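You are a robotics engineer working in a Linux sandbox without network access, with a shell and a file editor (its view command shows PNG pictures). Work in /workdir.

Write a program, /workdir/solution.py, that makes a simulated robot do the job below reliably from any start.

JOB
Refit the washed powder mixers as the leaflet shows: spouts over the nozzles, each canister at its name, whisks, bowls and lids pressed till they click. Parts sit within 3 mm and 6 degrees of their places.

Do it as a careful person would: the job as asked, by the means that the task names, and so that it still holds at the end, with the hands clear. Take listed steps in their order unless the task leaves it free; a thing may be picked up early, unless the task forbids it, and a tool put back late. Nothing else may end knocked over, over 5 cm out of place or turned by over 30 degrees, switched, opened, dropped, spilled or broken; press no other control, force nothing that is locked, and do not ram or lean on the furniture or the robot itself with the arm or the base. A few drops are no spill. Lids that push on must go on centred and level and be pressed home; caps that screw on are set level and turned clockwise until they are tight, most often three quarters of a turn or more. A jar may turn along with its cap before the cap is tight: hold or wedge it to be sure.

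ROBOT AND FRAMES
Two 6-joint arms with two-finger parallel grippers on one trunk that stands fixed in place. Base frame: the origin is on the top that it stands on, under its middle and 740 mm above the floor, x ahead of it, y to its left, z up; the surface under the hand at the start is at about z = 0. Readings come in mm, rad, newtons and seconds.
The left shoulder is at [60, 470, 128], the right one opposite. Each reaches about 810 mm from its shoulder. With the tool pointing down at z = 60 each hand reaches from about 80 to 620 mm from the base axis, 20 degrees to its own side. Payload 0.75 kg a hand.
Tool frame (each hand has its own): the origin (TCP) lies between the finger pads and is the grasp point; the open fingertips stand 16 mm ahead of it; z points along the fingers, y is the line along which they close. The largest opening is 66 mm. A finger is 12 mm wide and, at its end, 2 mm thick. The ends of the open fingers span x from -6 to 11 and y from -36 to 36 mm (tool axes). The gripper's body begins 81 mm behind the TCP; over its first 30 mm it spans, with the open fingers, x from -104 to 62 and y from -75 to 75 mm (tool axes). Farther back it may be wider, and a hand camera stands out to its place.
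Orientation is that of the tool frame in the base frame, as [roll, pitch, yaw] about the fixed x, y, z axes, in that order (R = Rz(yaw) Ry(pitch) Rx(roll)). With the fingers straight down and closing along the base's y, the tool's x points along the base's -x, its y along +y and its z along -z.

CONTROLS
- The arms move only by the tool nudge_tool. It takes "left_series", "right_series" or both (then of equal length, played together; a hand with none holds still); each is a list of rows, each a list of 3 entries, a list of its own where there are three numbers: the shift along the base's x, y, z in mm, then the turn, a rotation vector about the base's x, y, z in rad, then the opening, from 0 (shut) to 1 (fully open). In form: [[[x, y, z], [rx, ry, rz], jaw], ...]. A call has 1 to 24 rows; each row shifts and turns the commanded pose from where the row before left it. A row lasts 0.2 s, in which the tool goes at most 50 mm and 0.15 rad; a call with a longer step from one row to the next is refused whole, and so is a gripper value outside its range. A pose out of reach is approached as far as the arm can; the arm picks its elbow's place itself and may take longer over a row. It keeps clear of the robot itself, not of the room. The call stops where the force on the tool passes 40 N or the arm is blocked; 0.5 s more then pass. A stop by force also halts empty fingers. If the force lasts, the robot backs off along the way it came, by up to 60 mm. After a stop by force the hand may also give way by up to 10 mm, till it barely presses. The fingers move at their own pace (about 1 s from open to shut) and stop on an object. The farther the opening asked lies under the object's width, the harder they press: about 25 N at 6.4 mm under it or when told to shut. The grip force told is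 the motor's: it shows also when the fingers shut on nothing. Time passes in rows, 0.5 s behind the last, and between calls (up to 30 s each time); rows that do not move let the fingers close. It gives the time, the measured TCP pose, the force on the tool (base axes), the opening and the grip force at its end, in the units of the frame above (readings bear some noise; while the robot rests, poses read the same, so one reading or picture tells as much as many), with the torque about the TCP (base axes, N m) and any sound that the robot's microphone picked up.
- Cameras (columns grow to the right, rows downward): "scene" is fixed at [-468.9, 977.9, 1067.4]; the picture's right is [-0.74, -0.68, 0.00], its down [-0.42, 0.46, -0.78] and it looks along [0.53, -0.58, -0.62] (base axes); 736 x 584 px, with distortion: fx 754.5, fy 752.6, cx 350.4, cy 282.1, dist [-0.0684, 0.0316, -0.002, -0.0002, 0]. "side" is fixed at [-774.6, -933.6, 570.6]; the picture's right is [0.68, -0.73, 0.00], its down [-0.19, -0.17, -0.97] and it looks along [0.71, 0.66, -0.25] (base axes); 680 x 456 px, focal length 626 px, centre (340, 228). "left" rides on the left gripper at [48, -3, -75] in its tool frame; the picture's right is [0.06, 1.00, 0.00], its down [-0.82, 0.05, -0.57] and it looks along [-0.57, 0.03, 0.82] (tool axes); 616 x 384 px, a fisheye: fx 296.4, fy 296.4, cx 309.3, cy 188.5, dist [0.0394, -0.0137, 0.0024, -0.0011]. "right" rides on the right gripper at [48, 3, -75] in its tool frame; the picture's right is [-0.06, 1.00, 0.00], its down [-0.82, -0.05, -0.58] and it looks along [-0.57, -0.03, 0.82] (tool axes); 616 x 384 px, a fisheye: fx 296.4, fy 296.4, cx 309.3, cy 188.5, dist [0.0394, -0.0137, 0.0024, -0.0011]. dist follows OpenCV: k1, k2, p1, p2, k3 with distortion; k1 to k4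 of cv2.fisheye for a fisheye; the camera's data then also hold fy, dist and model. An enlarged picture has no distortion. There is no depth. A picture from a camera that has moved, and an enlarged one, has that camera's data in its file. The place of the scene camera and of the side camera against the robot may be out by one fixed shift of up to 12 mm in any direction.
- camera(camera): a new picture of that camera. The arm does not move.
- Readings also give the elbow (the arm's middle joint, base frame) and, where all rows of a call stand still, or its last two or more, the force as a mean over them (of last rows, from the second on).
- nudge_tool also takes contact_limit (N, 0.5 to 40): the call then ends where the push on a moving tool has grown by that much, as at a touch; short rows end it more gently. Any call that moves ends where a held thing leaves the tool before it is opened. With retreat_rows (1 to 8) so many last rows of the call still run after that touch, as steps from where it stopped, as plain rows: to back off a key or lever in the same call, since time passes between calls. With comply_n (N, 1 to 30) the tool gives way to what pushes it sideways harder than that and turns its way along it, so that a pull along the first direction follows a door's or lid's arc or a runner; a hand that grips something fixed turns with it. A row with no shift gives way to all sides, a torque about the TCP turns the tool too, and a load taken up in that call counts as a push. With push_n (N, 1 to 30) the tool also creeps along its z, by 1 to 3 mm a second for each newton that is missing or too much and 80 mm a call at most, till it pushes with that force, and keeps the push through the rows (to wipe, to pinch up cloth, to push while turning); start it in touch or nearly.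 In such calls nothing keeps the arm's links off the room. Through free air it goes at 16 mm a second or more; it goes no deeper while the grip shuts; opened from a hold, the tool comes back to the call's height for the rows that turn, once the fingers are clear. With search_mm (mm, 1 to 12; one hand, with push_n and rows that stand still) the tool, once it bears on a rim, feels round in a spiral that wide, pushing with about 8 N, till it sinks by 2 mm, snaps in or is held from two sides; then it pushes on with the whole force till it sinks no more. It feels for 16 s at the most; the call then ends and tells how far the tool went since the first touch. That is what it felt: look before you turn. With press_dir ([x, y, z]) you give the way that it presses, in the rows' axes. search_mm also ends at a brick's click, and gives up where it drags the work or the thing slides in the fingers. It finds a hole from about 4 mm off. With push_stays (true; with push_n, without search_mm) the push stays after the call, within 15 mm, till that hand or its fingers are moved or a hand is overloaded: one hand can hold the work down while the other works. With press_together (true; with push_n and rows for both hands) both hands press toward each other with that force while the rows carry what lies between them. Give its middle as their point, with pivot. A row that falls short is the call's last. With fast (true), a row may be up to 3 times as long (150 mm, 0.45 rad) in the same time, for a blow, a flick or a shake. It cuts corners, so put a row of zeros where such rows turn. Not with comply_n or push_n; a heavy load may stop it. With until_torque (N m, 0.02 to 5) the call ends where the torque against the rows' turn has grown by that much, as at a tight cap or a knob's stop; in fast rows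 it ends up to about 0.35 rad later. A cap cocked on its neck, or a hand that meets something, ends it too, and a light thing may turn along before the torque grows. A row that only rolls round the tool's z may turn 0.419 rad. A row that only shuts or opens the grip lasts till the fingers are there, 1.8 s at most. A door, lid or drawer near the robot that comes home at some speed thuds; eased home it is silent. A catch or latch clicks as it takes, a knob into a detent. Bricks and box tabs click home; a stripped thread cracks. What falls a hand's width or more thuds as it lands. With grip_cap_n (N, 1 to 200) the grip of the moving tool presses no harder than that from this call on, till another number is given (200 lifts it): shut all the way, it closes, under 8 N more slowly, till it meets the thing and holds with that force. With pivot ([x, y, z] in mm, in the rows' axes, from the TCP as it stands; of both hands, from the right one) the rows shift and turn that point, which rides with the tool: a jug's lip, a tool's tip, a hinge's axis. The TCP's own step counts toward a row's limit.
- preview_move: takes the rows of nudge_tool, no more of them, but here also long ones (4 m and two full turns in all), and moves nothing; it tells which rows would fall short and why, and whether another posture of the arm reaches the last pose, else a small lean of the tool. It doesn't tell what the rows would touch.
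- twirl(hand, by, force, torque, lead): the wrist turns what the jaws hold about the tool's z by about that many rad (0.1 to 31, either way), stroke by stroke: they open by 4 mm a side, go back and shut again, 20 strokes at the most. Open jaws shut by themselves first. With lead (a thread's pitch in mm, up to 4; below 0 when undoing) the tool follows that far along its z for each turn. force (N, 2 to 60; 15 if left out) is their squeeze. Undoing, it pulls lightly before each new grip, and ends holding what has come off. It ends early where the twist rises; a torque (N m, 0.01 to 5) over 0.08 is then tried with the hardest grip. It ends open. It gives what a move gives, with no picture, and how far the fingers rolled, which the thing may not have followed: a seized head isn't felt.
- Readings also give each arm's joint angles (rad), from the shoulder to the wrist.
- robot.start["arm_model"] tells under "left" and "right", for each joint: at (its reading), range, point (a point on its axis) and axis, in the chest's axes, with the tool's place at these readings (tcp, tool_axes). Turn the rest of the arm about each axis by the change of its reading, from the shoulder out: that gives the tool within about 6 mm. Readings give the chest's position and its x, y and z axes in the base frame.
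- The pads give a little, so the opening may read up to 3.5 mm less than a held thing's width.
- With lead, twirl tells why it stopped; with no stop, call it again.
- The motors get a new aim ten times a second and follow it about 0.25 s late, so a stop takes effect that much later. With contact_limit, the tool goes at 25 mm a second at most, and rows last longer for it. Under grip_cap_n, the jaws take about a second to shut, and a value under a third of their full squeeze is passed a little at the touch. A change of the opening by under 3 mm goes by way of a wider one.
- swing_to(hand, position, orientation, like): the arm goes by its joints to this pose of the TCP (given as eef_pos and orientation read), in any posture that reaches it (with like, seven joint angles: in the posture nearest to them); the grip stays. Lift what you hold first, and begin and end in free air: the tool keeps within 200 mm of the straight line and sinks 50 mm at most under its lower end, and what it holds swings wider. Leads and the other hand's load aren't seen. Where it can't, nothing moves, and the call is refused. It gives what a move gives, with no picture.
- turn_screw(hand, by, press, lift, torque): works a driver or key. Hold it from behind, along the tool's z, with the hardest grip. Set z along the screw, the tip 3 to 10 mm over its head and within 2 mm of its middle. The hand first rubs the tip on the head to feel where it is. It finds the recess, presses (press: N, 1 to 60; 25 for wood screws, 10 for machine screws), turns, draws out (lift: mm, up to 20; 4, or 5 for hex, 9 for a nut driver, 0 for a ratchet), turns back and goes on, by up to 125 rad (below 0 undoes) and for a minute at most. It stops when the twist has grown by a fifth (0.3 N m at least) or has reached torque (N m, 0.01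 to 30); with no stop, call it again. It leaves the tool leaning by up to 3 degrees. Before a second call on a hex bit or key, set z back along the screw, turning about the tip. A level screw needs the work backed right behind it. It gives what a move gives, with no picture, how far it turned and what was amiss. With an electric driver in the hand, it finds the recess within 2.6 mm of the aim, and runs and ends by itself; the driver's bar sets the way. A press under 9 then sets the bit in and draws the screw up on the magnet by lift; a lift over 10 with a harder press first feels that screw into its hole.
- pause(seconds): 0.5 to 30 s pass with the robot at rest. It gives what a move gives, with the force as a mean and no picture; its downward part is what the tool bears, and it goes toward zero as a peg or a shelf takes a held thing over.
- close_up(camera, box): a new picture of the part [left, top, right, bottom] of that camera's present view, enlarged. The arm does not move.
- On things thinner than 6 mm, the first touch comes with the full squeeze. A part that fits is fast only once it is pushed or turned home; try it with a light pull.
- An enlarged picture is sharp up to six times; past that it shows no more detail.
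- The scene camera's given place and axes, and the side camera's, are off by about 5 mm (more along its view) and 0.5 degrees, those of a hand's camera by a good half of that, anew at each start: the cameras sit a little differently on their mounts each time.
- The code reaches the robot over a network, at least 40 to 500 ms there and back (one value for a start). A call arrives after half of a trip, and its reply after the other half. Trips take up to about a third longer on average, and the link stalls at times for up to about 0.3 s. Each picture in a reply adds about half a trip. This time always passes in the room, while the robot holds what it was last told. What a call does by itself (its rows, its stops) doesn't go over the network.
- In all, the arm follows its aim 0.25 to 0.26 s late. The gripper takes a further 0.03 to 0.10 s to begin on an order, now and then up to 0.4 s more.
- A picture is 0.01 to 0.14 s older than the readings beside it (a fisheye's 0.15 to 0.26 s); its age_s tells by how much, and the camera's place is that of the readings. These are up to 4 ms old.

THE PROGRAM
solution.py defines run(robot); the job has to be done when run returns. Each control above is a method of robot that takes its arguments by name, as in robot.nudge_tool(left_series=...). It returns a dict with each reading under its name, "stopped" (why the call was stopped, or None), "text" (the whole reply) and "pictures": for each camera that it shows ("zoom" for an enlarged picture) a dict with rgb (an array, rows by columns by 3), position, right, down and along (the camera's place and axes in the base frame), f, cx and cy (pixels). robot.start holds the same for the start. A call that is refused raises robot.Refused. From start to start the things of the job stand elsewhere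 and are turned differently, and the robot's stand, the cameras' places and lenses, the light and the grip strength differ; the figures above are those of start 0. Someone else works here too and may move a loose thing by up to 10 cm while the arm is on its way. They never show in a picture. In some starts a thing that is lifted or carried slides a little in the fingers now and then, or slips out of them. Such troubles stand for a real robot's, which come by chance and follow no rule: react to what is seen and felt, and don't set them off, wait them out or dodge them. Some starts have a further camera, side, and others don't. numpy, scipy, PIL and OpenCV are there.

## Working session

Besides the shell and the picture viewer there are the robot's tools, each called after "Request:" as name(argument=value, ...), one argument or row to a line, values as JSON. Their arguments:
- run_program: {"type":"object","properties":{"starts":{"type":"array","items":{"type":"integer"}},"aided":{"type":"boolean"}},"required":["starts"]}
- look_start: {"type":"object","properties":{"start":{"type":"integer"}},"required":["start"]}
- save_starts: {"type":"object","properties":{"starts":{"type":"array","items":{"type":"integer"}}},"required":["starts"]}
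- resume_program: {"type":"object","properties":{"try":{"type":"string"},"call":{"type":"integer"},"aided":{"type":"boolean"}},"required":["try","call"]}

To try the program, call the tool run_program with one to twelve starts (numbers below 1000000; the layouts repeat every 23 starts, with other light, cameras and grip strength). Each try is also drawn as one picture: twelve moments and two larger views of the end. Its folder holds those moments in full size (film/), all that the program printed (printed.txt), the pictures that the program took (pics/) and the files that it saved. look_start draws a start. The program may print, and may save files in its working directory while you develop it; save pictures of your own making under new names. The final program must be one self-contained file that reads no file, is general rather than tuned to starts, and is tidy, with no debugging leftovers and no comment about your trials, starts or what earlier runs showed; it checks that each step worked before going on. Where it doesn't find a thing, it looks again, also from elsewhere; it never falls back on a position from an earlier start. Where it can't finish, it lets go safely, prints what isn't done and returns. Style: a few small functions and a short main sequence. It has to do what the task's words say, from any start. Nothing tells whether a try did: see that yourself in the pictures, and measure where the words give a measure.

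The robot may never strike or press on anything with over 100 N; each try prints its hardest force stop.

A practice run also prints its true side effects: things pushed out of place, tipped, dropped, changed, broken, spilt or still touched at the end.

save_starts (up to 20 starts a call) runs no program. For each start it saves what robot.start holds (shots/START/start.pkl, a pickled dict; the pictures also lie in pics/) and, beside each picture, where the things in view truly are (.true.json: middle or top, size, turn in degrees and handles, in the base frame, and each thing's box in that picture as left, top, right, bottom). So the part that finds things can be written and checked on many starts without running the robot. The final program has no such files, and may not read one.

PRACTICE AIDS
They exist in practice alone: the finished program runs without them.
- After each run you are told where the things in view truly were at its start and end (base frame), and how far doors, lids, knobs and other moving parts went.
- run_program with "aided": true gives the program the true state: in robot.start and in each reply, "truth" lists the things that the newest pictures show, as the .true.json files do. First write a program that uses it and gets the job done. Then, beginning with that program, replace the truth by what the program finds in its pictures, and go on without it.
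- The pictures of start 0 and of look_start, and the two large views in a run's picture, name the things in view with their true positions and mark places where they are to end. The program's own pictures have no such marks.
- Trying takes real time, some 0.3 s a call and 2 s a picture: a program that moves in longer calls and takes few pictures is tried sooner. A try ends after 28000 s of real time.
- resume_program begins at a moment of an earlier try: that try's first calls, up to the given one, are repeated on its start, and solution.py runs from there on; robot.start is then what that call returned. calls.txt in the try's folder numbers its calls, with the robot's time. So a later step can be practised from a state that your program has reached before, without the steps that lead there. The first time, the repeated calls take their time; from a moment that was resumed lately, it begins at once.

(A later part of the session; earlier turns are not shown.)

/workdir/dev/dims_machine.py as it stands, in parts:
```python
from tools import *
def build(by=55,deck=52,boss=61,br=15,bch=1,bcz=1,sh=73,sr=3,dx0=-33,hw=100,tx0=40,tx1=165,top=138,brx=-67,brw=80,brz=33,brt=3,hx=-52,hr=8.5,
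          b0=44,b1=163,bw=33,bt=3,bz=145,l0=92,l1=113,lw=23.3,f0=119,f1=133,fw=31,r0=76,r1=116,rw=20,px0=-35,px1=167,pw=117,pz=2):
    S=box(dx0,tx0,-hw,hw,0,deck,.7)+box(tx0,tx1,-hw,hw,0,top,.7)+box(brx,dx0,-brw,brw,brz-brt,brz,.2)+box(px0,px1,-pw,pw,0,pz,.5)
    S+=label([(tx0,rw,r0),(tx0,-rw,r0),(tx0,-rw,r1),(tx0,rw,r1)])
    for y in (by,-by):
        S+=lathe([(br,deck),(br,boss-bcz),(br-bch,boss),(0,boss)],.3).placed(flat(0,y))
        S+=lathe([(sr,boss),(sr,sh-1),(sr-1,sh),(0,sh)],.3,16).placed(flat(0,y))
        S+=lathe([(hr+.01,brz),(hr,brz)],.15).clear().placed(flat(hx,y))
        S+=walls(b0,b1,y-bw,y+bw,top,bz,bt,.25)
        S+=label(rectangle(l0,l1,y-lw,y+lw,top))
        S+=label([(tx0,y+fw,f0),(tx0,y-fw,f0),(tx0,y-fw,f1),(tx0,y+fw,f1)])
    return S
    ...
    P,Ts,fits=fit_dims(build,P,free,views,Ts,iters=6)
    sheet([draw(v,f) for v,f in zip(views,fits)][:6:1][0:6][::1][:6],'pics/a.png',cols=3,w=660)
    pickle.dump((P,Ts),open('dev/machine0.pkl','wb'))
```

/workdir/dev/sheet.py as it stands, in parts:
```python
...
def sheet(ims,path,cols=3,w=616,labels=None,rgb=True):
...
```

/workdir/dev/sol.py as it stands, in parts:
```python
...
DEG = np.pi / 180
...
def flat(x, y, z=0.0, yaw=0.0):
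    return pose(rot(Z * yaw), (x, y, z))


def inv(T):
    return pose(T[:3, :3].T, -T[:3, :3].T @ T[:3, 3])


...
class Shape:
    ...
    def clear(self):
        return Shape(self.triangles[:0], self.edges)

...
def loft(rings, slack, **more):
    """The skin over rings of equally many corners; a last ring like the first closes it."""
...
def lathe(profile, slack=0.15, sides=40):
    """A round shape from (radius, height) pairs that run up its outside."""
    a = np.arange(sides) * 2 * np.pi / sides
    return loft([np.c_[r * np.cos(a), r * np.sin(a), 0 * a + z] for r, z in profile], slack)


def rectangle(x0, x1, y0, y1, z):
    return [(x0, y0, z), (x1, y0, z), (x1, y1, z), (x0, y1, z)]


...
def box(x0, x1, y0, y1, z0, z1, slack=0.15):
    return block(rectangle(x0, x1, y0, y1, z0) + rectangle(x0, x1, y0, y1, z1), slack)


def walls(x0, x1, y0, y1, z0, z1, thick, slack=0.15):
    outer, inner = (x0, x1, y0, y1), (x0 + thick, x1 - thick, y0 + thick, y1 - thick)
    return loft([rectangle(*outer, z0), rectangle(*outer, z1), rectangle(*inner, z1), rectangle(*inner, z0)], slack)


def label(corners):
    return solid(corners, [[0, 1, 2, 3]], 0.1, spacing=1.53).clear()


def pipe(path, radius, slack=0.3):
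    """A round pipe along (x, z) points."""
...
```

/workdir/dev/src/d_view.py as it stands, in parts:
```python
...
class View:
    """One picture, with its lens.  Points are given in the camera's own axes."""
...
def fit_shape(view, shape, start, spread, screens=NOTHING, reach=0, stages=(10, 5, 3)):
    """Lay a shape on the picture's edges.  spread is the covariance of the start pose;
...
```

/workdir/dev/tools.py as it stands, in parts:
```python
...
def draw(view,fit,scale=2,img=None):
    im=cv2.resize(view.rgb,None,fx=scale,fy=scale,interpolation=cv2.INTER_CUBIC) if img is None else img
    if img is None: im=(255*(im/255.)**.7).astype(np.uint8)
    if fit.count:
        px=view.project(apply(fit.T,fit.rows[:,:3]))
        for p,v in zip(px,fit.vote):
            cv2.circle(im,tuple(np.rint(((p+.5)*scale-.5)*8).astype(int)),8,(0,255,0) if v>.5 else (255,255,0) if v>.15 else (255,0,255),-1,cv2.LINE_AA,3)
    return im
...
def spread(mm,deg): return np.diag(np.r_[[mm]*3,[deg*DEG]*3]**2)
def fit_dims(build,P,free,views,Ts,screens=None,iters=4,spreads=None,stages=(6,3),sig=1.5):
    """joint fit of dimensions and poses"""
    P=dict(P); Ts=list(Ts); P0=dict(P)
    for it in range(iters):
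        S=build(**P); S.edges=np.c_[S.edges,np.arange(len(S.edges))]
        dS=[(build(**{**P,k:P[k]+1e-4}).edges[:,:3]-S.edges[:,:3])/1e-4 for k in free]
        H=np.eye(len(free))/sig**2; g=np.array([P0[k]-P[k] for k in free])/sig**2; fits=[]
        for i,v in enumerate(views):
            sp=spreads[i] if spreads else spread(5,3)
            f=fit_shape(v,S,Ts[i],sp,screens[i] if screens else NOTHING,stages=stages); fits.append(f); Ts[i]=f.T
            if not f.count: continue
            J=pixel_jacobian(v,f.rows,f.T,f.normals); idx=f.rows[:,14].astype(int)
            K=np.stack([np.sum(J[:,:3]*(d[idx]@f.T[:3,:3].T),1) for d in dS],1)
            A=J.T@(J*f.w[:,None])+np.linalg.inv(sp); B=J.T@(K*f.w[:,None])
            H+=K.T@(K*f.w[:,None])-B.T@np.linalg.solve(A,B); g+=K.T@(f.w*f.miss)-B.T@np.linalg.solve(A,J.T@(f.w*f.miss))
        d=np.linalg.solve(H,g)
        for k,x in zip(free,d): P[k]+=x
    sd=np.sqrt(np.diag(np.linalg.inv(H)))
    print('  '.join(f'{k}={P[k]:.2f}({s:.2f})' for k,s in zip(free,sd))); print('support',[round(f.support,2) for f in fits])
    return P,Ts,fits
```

View /workdir/pics/a.png

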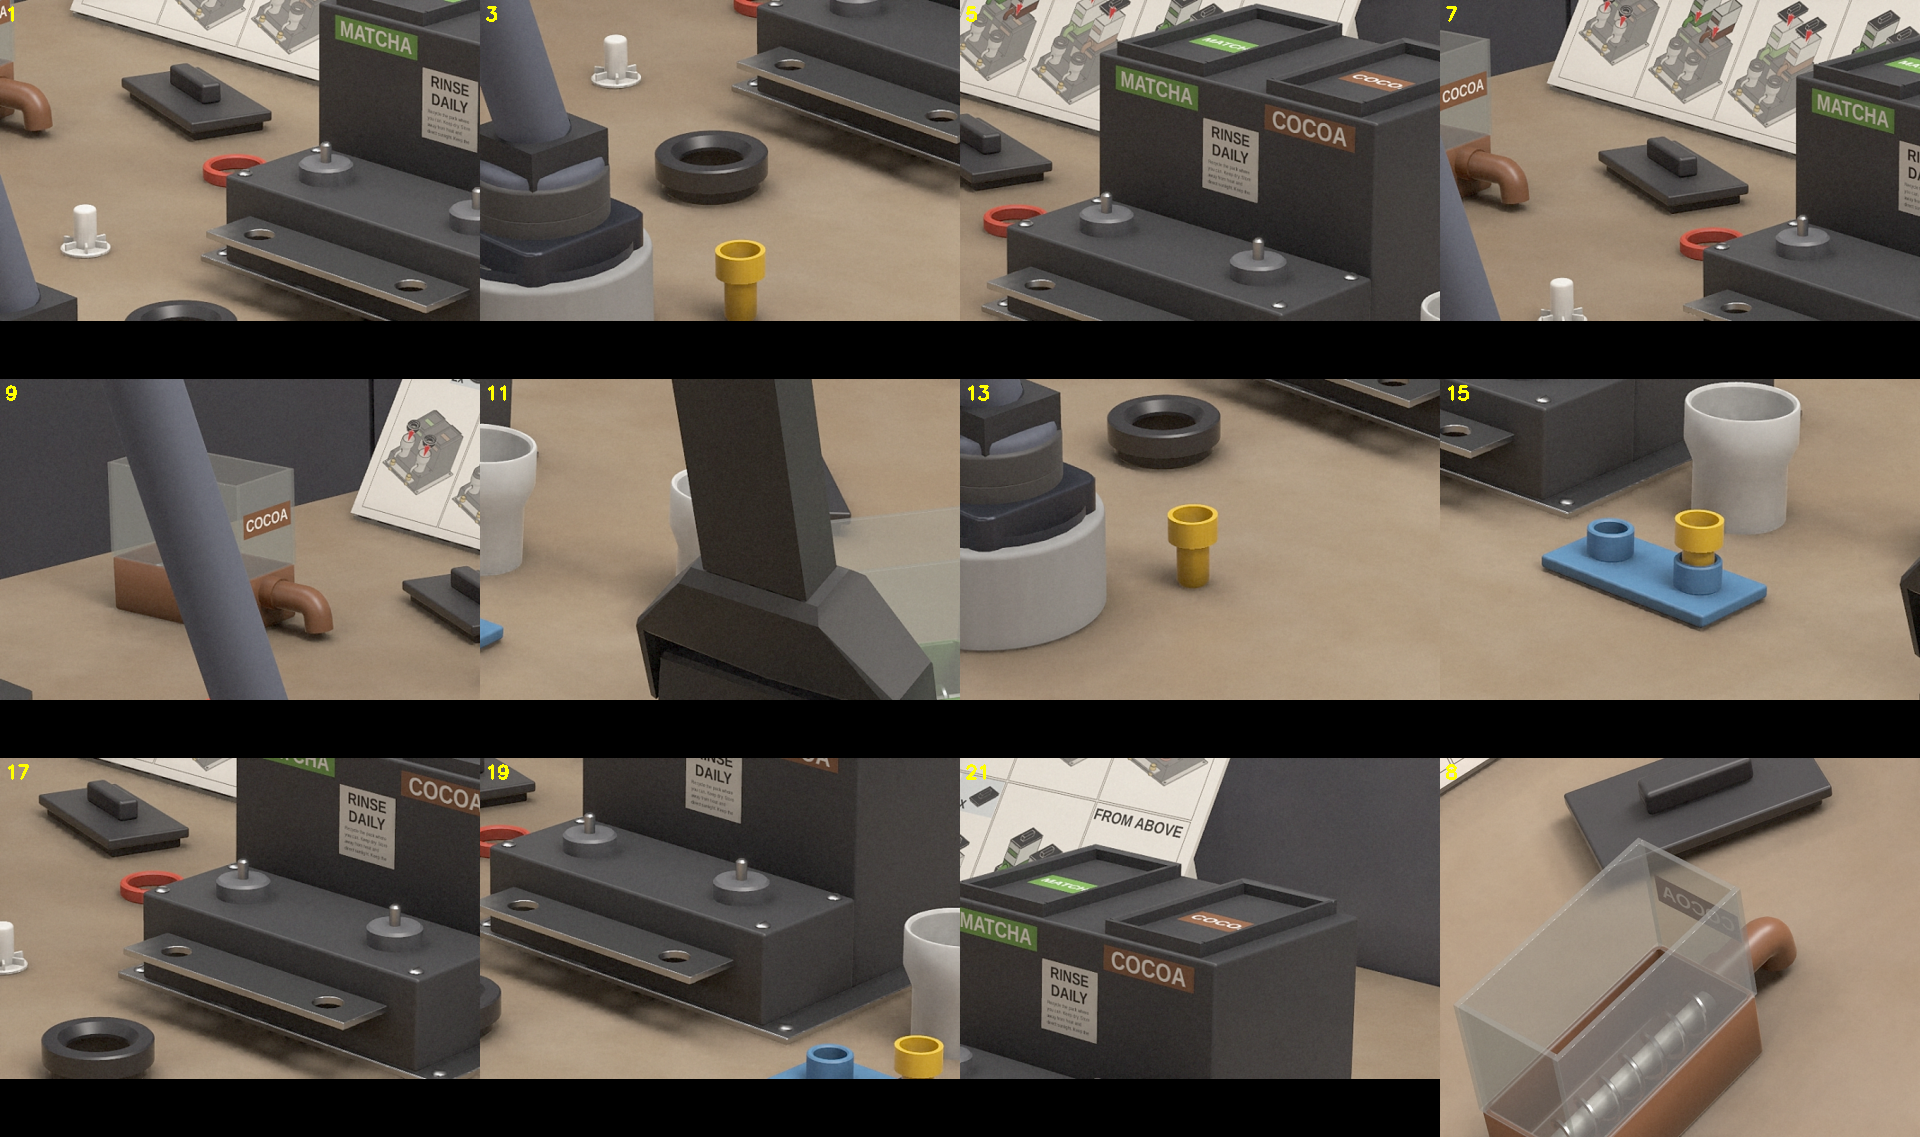

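View /workdir/pics/b.png

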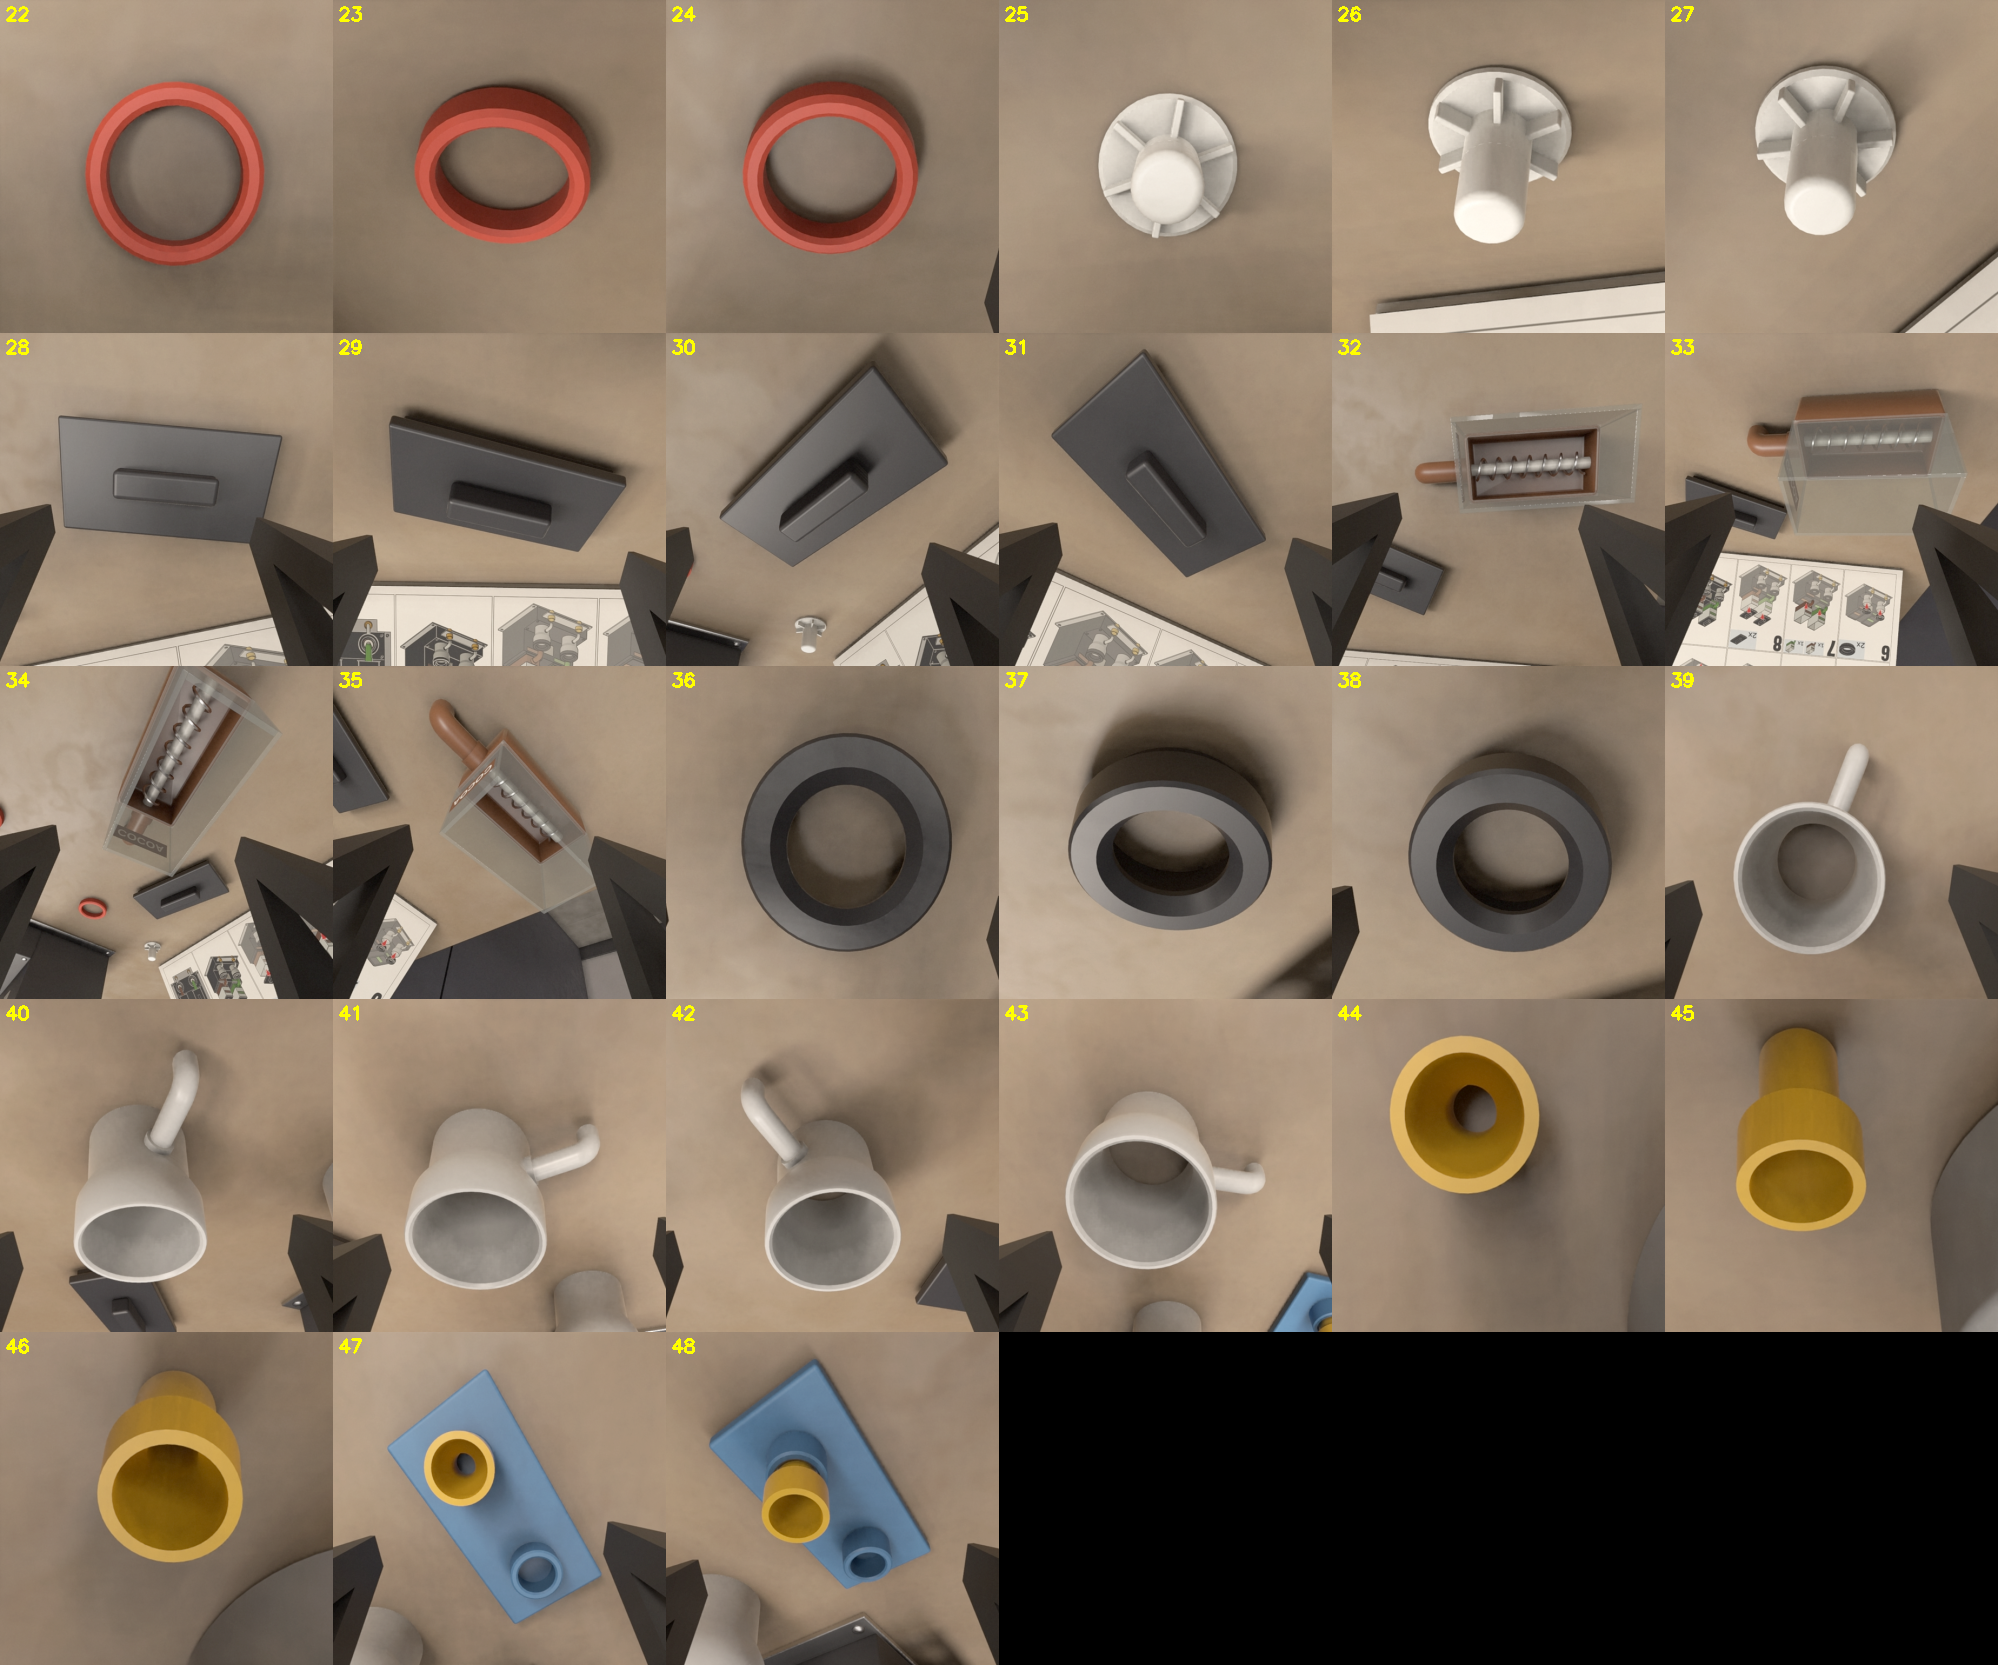

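```bash
cd /workdir; cat > dev/dims_parts.py <<'E'
from tools import *
import inspect
def seal(R=20,h=9,r=15.5,oc=1.5,oz=2,ic=.8,iz=.8):
    return lathe([(R,0),(R,h-oz),(R-oc,h),(r+ic,h),(r,h-iz),(r,0),(R,0)])
def whisk(R=14,t=2,r=6,h=26,c=1):
    return lathe([(0,0),(R,0),(R,t),(r,t),(r,h-2*c),(r-.3*c,h-1.2*c),(r-c,h-.3*c),(r-2*c,h),(0,h)])
def nozzle(R=11.25,h=34,r=7.5,s=20,ri=9,s2=20):
    return lathe([(4,0),(r,0),(r,s),(R,s2),(R,h),(ri,h),(ri,24)])
def trap(R=29,h=20,p=25.5,s=7,c=1,cz=2,r1=20,r2=16.5,z2=13):
    return lathe([(23,0),(p,0),(p,s),(R,s),(R,h-cz),(R-c,h),(r1,h),(r2,z2),(23,s),(23,0)])
def bowl(R=29,h=62,r=23,z1=34,z2=48,ri=26.5,rb=20.5,sz=24,sx=46,sz2=19,ex=52,ez=12,ez2=6,pr=4.6):
    return lathe([(r,0),(r,z1),(R,z2),(R,h),(ri,h),(ri,z2),(rb,z1),(rb,0),(r,0)])+pipe([(-22,sz),(-sx,sz2),(-ex,ez),(-ex-.01,ez2)],pr)
def lid(a=55.5,b=28.5,h=28,z0=8,z1=13,pa=51.5,pb=24.5,ha=25,hb=7):
    return box(-a,a,-b,b,z0,z1,.4)+box(-pa,pa,-pb,pb,0,z0,.4)+box(-ha,ha,-hb,hb,z1,h,.6)
def can(a=55,b=28,h=100,z=36,t=2.5,sz=20,sx=86,ex=97,ez=9,ez2=2,pr=9,l0=62,l1=78,lw=23):
    return walls(-a,a,-b,b,0,z,t,.4)+walls(-a,a,-b,b,z,h,t).clear()+pipe([(-a,sz),(-sx,sz),(-ex+3,sz-3),(-ex,ez),(-ex-.01,ez2)],pr)+label([(-a,lw,l0),(-a,-lw,l0),(-a,-lw,l1),(-a,lw,l1)])
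L=pickle.load(open('runs/006_start0/log.pkl','rb'))
jobs=dict(seal=(seal,['R'],flat(393,256),[22,23,24]),whisk=(whisk,['R'],flat(523,226),[25,26,27]),nozzle=(nozzle,['h'],flat(77,-49),[44,45,46,13,12]),trap=(trap,['R'],flat(176,75),[36,37,38,3,13]),
 bowl=(bowl,['R'],flat(366,-252,0,3*DEG)@flat(14,0),[39,40,41,42,43,10]),lid=(lid,['a'],flat(465,366,0,71*DEG),[28,29,30,31,1,7,17]),can=(can,['h'],flat(352,473,0,100*DEG)@flat(26,0),[32,33,34,35,8,9]))
ims=[]
for name in sys.argv[1:]:
    b,fixed,W,ids=jobs[name]; P={k:v.default for k,v in inspect.signature(b).parameters.items()}; S=b(**P)
    views=[View(L[i]['zoom']) for i in ids]; Ts=[]; sps=[]
    for v in views:
        C=inv(v.stated); sp=spread(5,2.5 if v.stated[2,3]<450 else .5); sps.append(sp)
        Ts.append(fit_shape(v,S,C@W,spread(10,2.5 if v.stated[2,3]<450 else .5),reach=110,stages=(20,12,6)).T)
    print(name); P,Ts,fits=fit_dims(b,P,[k for k in P if k not in fixed],views,Ts,iters=3,spreads=sps,stages=(14,8))
    P,Ts,fits=fit_dims(b,P,[k for k in P if k not in fixed],views,Ts,iters=3,spreads=sps,stages=(6,4))
    ims+=[draw(v,f) for v,f in zip(views,fits)]
sheet(ims,'pics/a.png',cols=4,w=500)
E
python3 dev/dims_parts.py seal whisk nozzle trap | sed 's/np.float64//g'
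```

```text
seal
h=7.91(0.11)  r=15.36(0.03)  oc=1.19(0.04)  oz=1.31(0.10)  ic=1.18(0.04)  iz=1.32(0.09)
support [(0.96), (0.92), (0.96)]
h=7.89(0.10)  r=15.35(0.03)  oc=1.20(0.04)  oz=1.30(0.09)  ic=1.18(0.04)  iz=1.32(0.08)
support [(0.97), (0.93), (0.97)]
whisk
t=1.37(0.22)  r=6.35(0.05)  h=24.77(0.43)  c=0.54(0.10)
support [(0.7), (0.67), (0.71)]
t=1.27(0.20)  r=6.41(0.04)  h=24.27(0.38)  c=0.20(0.06)
support [(0.87), (0.77), (0.84)]
nozzle
R=11.51(0.07)  r=7.53(0.08)  s=19.80(1.43)  ri=9.22(0.07)  s2=21.62(0.14)
support [(0.3), (0.82), (0.86), (0.89), (0.73)]
R=11.57(0.06)  r=7.54(0.08)  s=19.63(1.44)  ri=9.26(0.06)  s2=21.66(0.12)
support [(0.3), (0.81), (0.85), (0.92), (0.79)]
trap
h=19.78(0.17)  p=24.71(0.17)  s=7.51(0.18)  c=0.60(0.06)  cz=1.92(0.33)  r1=20.89(0.05)  r2=16.82(0.05)  z2=13.10(0.19)
support [(0.87), (0.79), (0.77), (0.77), (0.75)]
h=20.27(0.11)  p=24.24(0.13)  s=8.00(0.13)  c=0.47(0.05)  cz=1.92(0.36)  r1=20.94(0.04)  r2=16.86(0.04)  z2=13.63(0.13)
support [(0.88), (0.82), (0.79), (0.78), (0.76)]
```

View /workdir/pics/a.png

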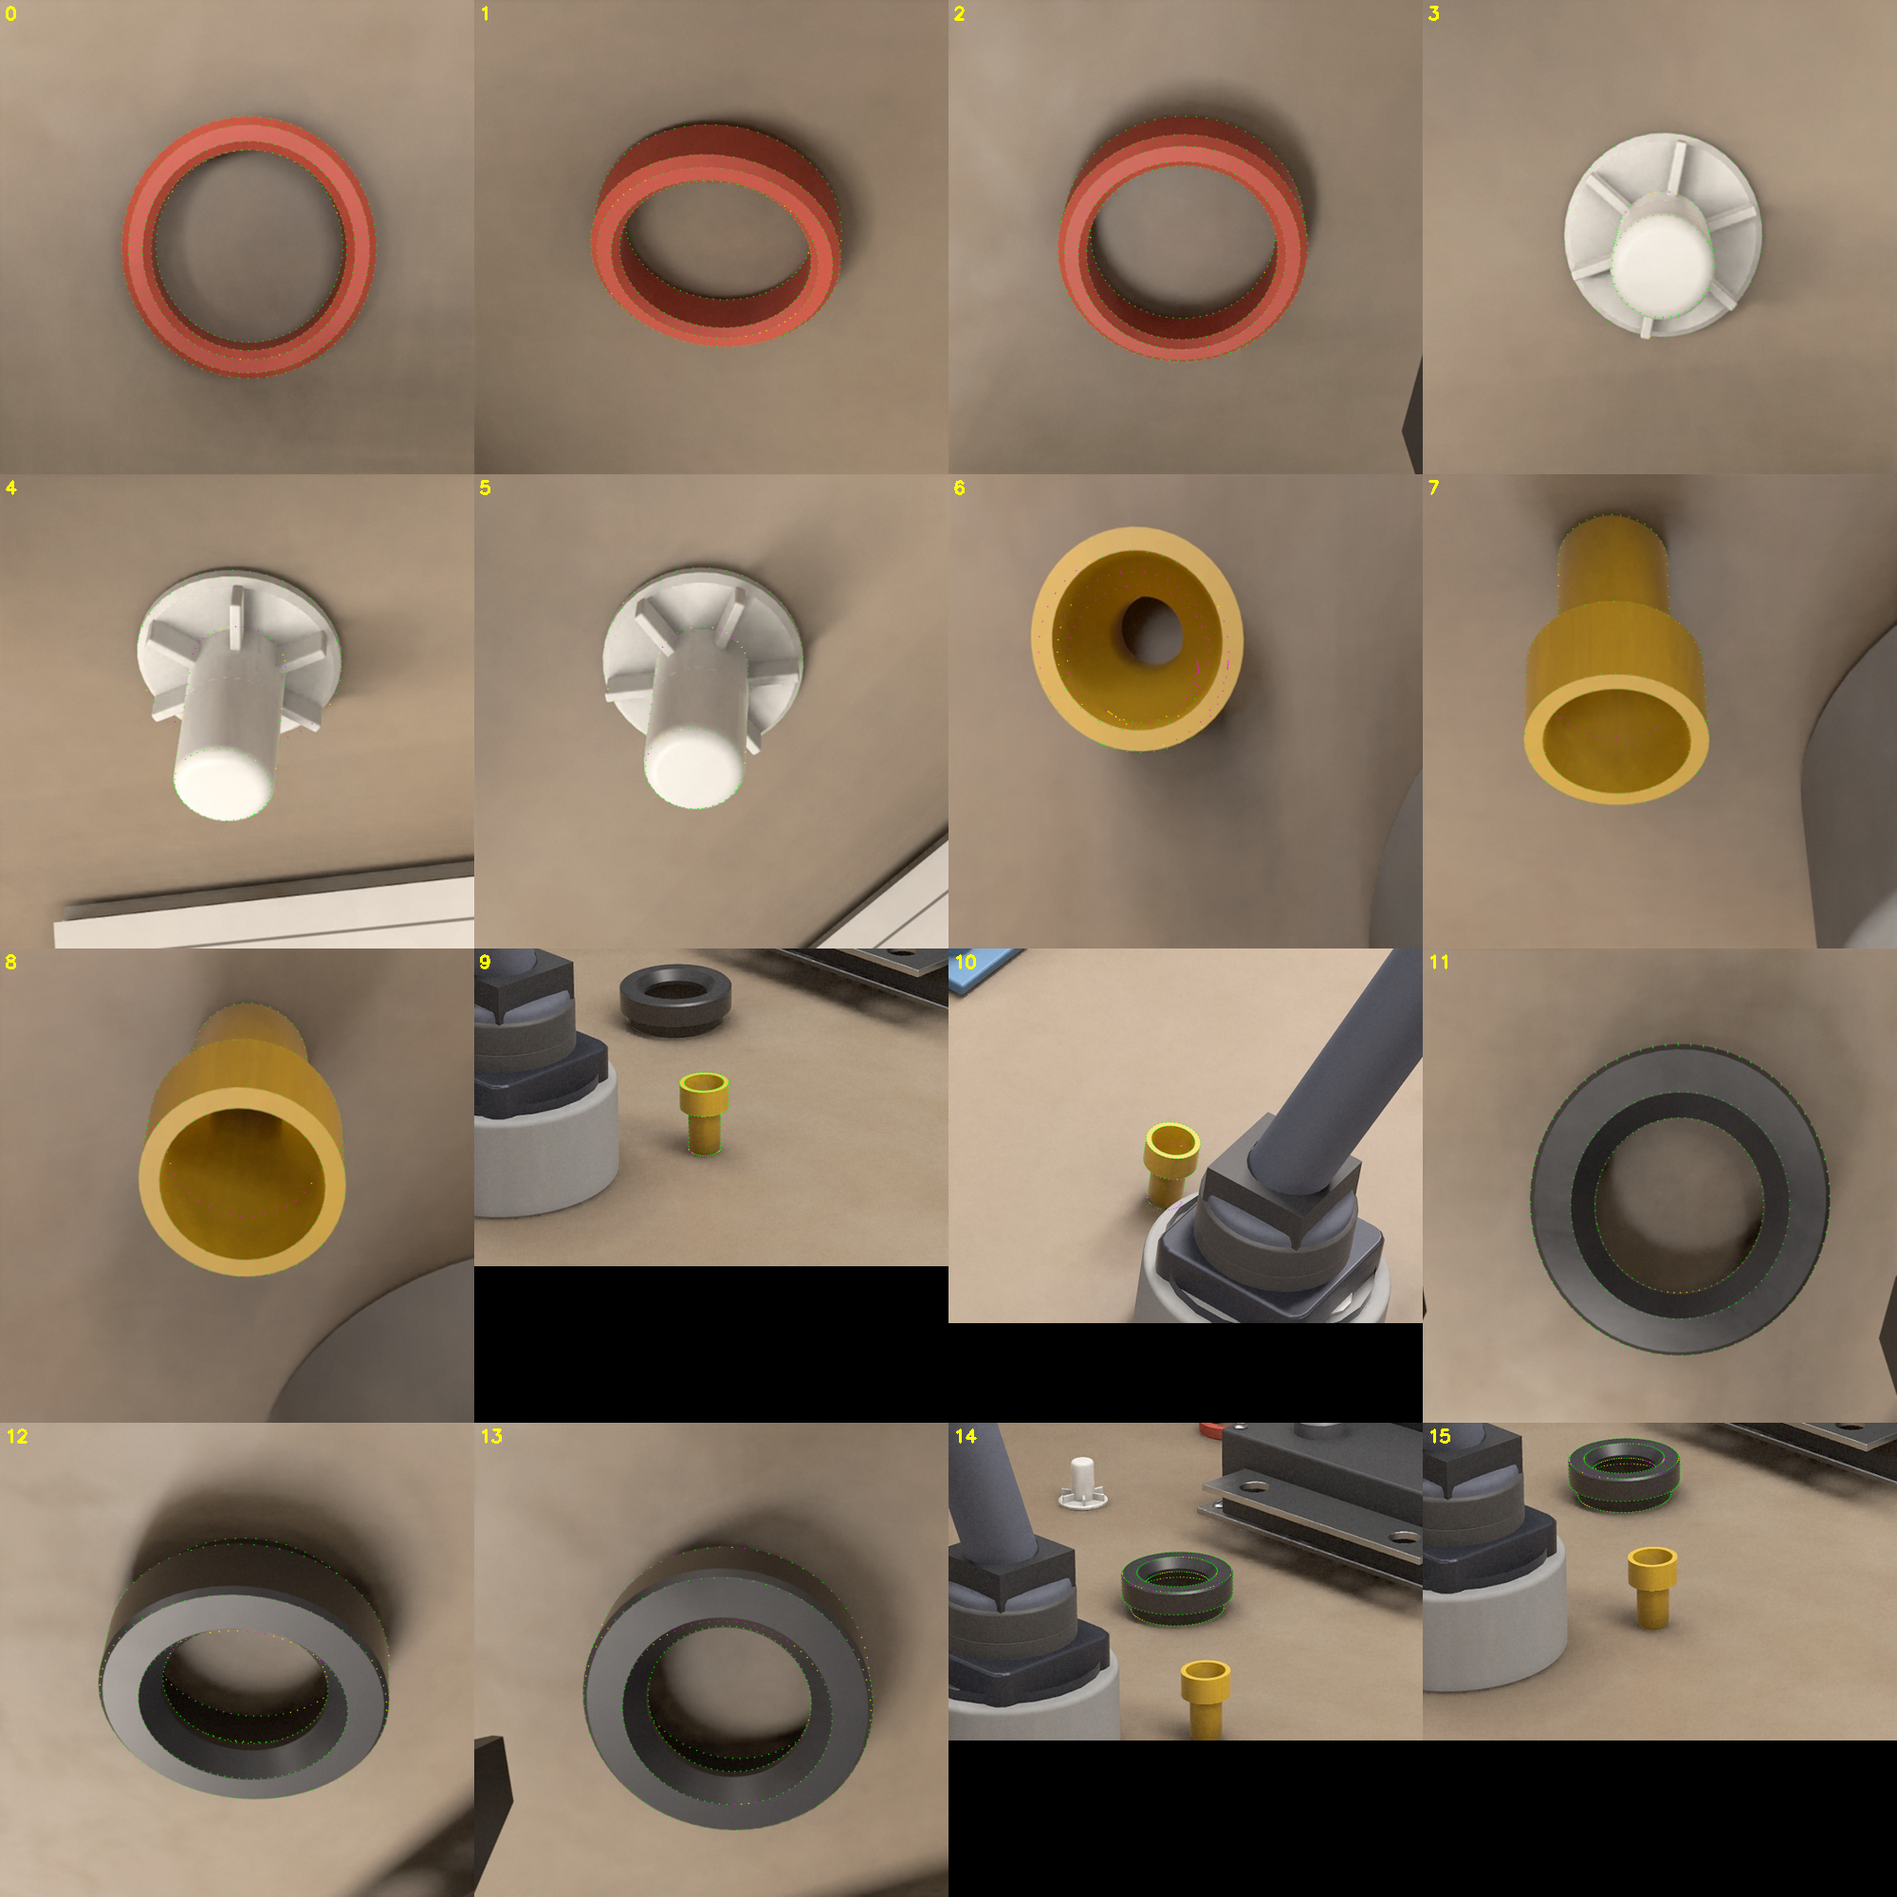

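```bash
cd /workdir; python3 - <<'E'
s=open('dev/dims_parts.py').read()
s=s.replace("""def whisk(R=14,t=2,r=6,h=26,c=1):
    return lathe([(0,0),(R,0),(R,t),(r,t),(r,h-2*c),(r-.3*c,h-1.2*c),(r-c,h-.3*c),(r-2*c,h),(0,h)])""","""def whisk(R=14,t=2,r=6.4,h=26,c=2):
    return lathe([(0,0),(R,0),(R,t),(r,t)]+[(r-c+c*np.cos(a),h-c+c*np.sin(a)) for a in np.arange(5)*np.pi/8]+[(0,h)])""")
s=s.replace("whisk=(whisk,['R'],flat(523,226),[25,26,27])","whisk=(whisk,['R','h'],flat(523,226),[25,26,27])").replace("sheet(ims,'pics/a.png',cols=4,w=500)","sheet([ims[i] for i in (4,5,7,10,11,13,16,17,19,20,21,6)],'pics/a.png',cols=4,w=420)")
open('dev/dims_parts.py','w').write(s)
s=open('dev/tools.py').read()
s=s.replace("round(f.support,2)","round(float(f.support),2)").replace(",8,(0,255,0) if v>.5",",20,(0,255,0) if v>.5")
open('dev/tools.py','w').write(s)
s=open('dev/dims_machine.py').read()
s=s.replace("S+=walls(b0,b1,y-bw,y+bw,top,bz,bt,.25)","S+=loft([rectangle(b0+i,b1-i,y-bw+i,y+bw-i,z) for i,z in ((0,top),(0,bz),(bt0,bz),(bt,bz2),(bt,top))],.25)").replace("bt=3,","bt=4,bt0=2,bz2=143,").replace("b0=44,b1=163,bw=33","b0=42,b1=162,bw=33").replace("px0=-35,px1=167","px0=-37,px1=168").replace("pz=2)","pz=1.5,pb=-1)").replace("box(px0,px1,-pw,pw,0,pz,.5)","box(px0,px1,-pw,pw,pb,pz,.5)").replace("-hw,hw,0,","-hw,hw,pz,").replace("boss=61,","boss=62,").replace("bch=1,bcz=1","bch=1.5,bcz=1.5")
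s=s.replace("free=[k","L2=pickle.load(open('runs/006_start0/log.pkl','rb'))\n    for i in (1,5,17,19,21,16,18,20):\n        v=View(L2[i]['zoom']); views.append(v); Ts.append(fit_shape(v,build(),inv(v.stated)@flat(316,60),spread(10,.5),reach=100).T)\n    free=[k")
s=s.replace("sheet([draw(v,f) for v,f in zip(views,fits)][:6:1][0:6][::1][:6],'pics/a.png',cols=3,w=660)","sheet([draw(views[i],fits[i]) for i in (5,13)],'pics/b.png',cols=2,w=800); print([(v.stated@T)[:3,3] for v,T in zip(views,Ts)][9:])")
open('dev/dims_machine.py','w').write(s)
E
python3 dev/dims_parts.py whisk bowl lid can; python3 dev/dims_machine.py
```

```text
whisk
t=1.28(0.20)  r=6.46(0.05)  c=2.98(0.52)
support [0.91, 0.79, 0.85]
t=1.23(0.19)  r=6.47(0.04)  c=3.18(0.49)
support [0.9, 0.8, 0.86]
bowl
h=61.06(0.22)  r=23.97(0.08)  z1=33.69(1.36)  z2=44.46(0.76)  ri=26.12(0.05)  rb=20.71(0.08)  sz=23.41(0.46)  sx=47.74(0.47)  sz2=20.45(0.47)  ex=52.15(0.20)  ez=14.22(0.66)  ez2=6.90(0.53)  pr=5.01(0.07)
support [0.84, 0.55, 0.62, 0.62, 0.64, 0.71]
h=60.49(0.18)  r=24.10(0.06)  z1=33.40(0.61)  z2=41.87(0.22)  ri=25.92(0.04)  rb=20.64(0.06)  sz=23.07(0.41)  sx=48.09(0.36)  sz2=20.76(0.39)  ex=51.92(0.15)  ez=15.37(0.48)  ez2=7.33(0.40)  pr=5.01(0.06)
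support [0.65, 0.57, 0.56, 0.54, 0.57, 0.62]
lid
b=28.22(0.09)  h=27.58(0.24)  z0=6.77(0.21)  z1=13.16(0.19)  pa=51.23(0.43)  pb=24.12(0.23)  ha=25.00(0.17)  hb=6.61(0.09)
support [0.91, 0.86, 0.85, 0.87, 0.9, 0.9, 0.89]
b=28.20(0.08)  h=27.47(0.22)  z0=6.77(0.18)  z1=13.14(0.17)  pa=51.27(0.39)  pb=24.08(0.20)  ha=24.99(0.16)  hb=6.57(0.09)
support [0.9, 0.92, 0.87, 0.89, 0.9, 0.9, 0.9]
can
a=55.09(0.11)  b=27.83(0.06)  z=35.30(0.10)  t=2.69(0.04)  sz=21.88(0.25)  sx=87.43(1.26)  ex=96.68(0.25)  ez=10.67(0.80)  ez2=4.47(0.42)  pr=9.19(0.10)  l0=63.35(0.21)  l1=79.22(0.21)  lw=22.62(0.27)
support [0.59, 0.58, 0.73, 0.66, 0.74, 0.48]
a=55.16(0.09)  b=27.88(0.05)  z=35.29(0.08)  t=2.70(0.03)  sz=23.06(0.17)  sx=88.08(0.68)  ex=96.33(0.20)  ez=12.55(0.69)  ez2=5.25(0.28)  pr=9.20(0.07)  l0=63.31(0.15)  l1=79.23(0.15)  lw=22.44(0.21)
support [0.65, 0.62, 0.78, 0.67, 0.79, 0.46]
boss=62.57(0.07)  br=14.77(0.03)  bch=1.29(0.05)  bcz=1.75(0.08)  sh=73.38(0.08)  sr=2.91(0.03)  dx0=-34.28(0.04)  hw=99.12(0.05)  tx0=39.64(0.04)  tx1=165.17(0.17)  top=137.64(0.06)  brx=-67.79(0.05)  brw=79.59(0.06)  brz=33.43(0.06)  brt=4.04(0.05)  hx=-52.06(0.04)  hr=8.46(0.02)  b0=42.09(0.06)  b1=161.72(0.08)  bw=32.63(0.02)  bt=3.96(0.03)  bt0=2.41(0.03)  bz2=143.98(0.07)  bz=145.49(0.07)  l0=91.01(0.06)  l1=113.17(0.07)  lw=23.09(0.04)  f0=118.58(0.06)  f1=132.60(0.06)  fw=31.04(0.03)  r0=75.54(0.06)  r1=115.67(0.06)  rw=20.08(0.03)  px0=-36.45(0.12)  px1=168.06(0.31)  pw=117.32(0.07)  pz=0.80(0.09)  pb=-1.67(0.13)
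support [0.68, 0.72, 0.74, 0.8, 0.76, 0.76, 0.74, 0.75, 0.76, 0.9, 0.85, 0.9, 0.84, 0.85, 0.53, 0.74, 0.85]
[array([310.83,  54.96,  -1.16]), array([310.3 ,  54.45,  -0.91]), array([310.91,  55.06,  -1.2 ]), array([311.41,  55.53,  -1.45]), array([307.65,  52.2 ,   0.11]), array([313.19,  67.48,  -4.74]), array([313.6 ,  66.98,  -5.24]), array([314.23,  66.62,  -5.74])]
```

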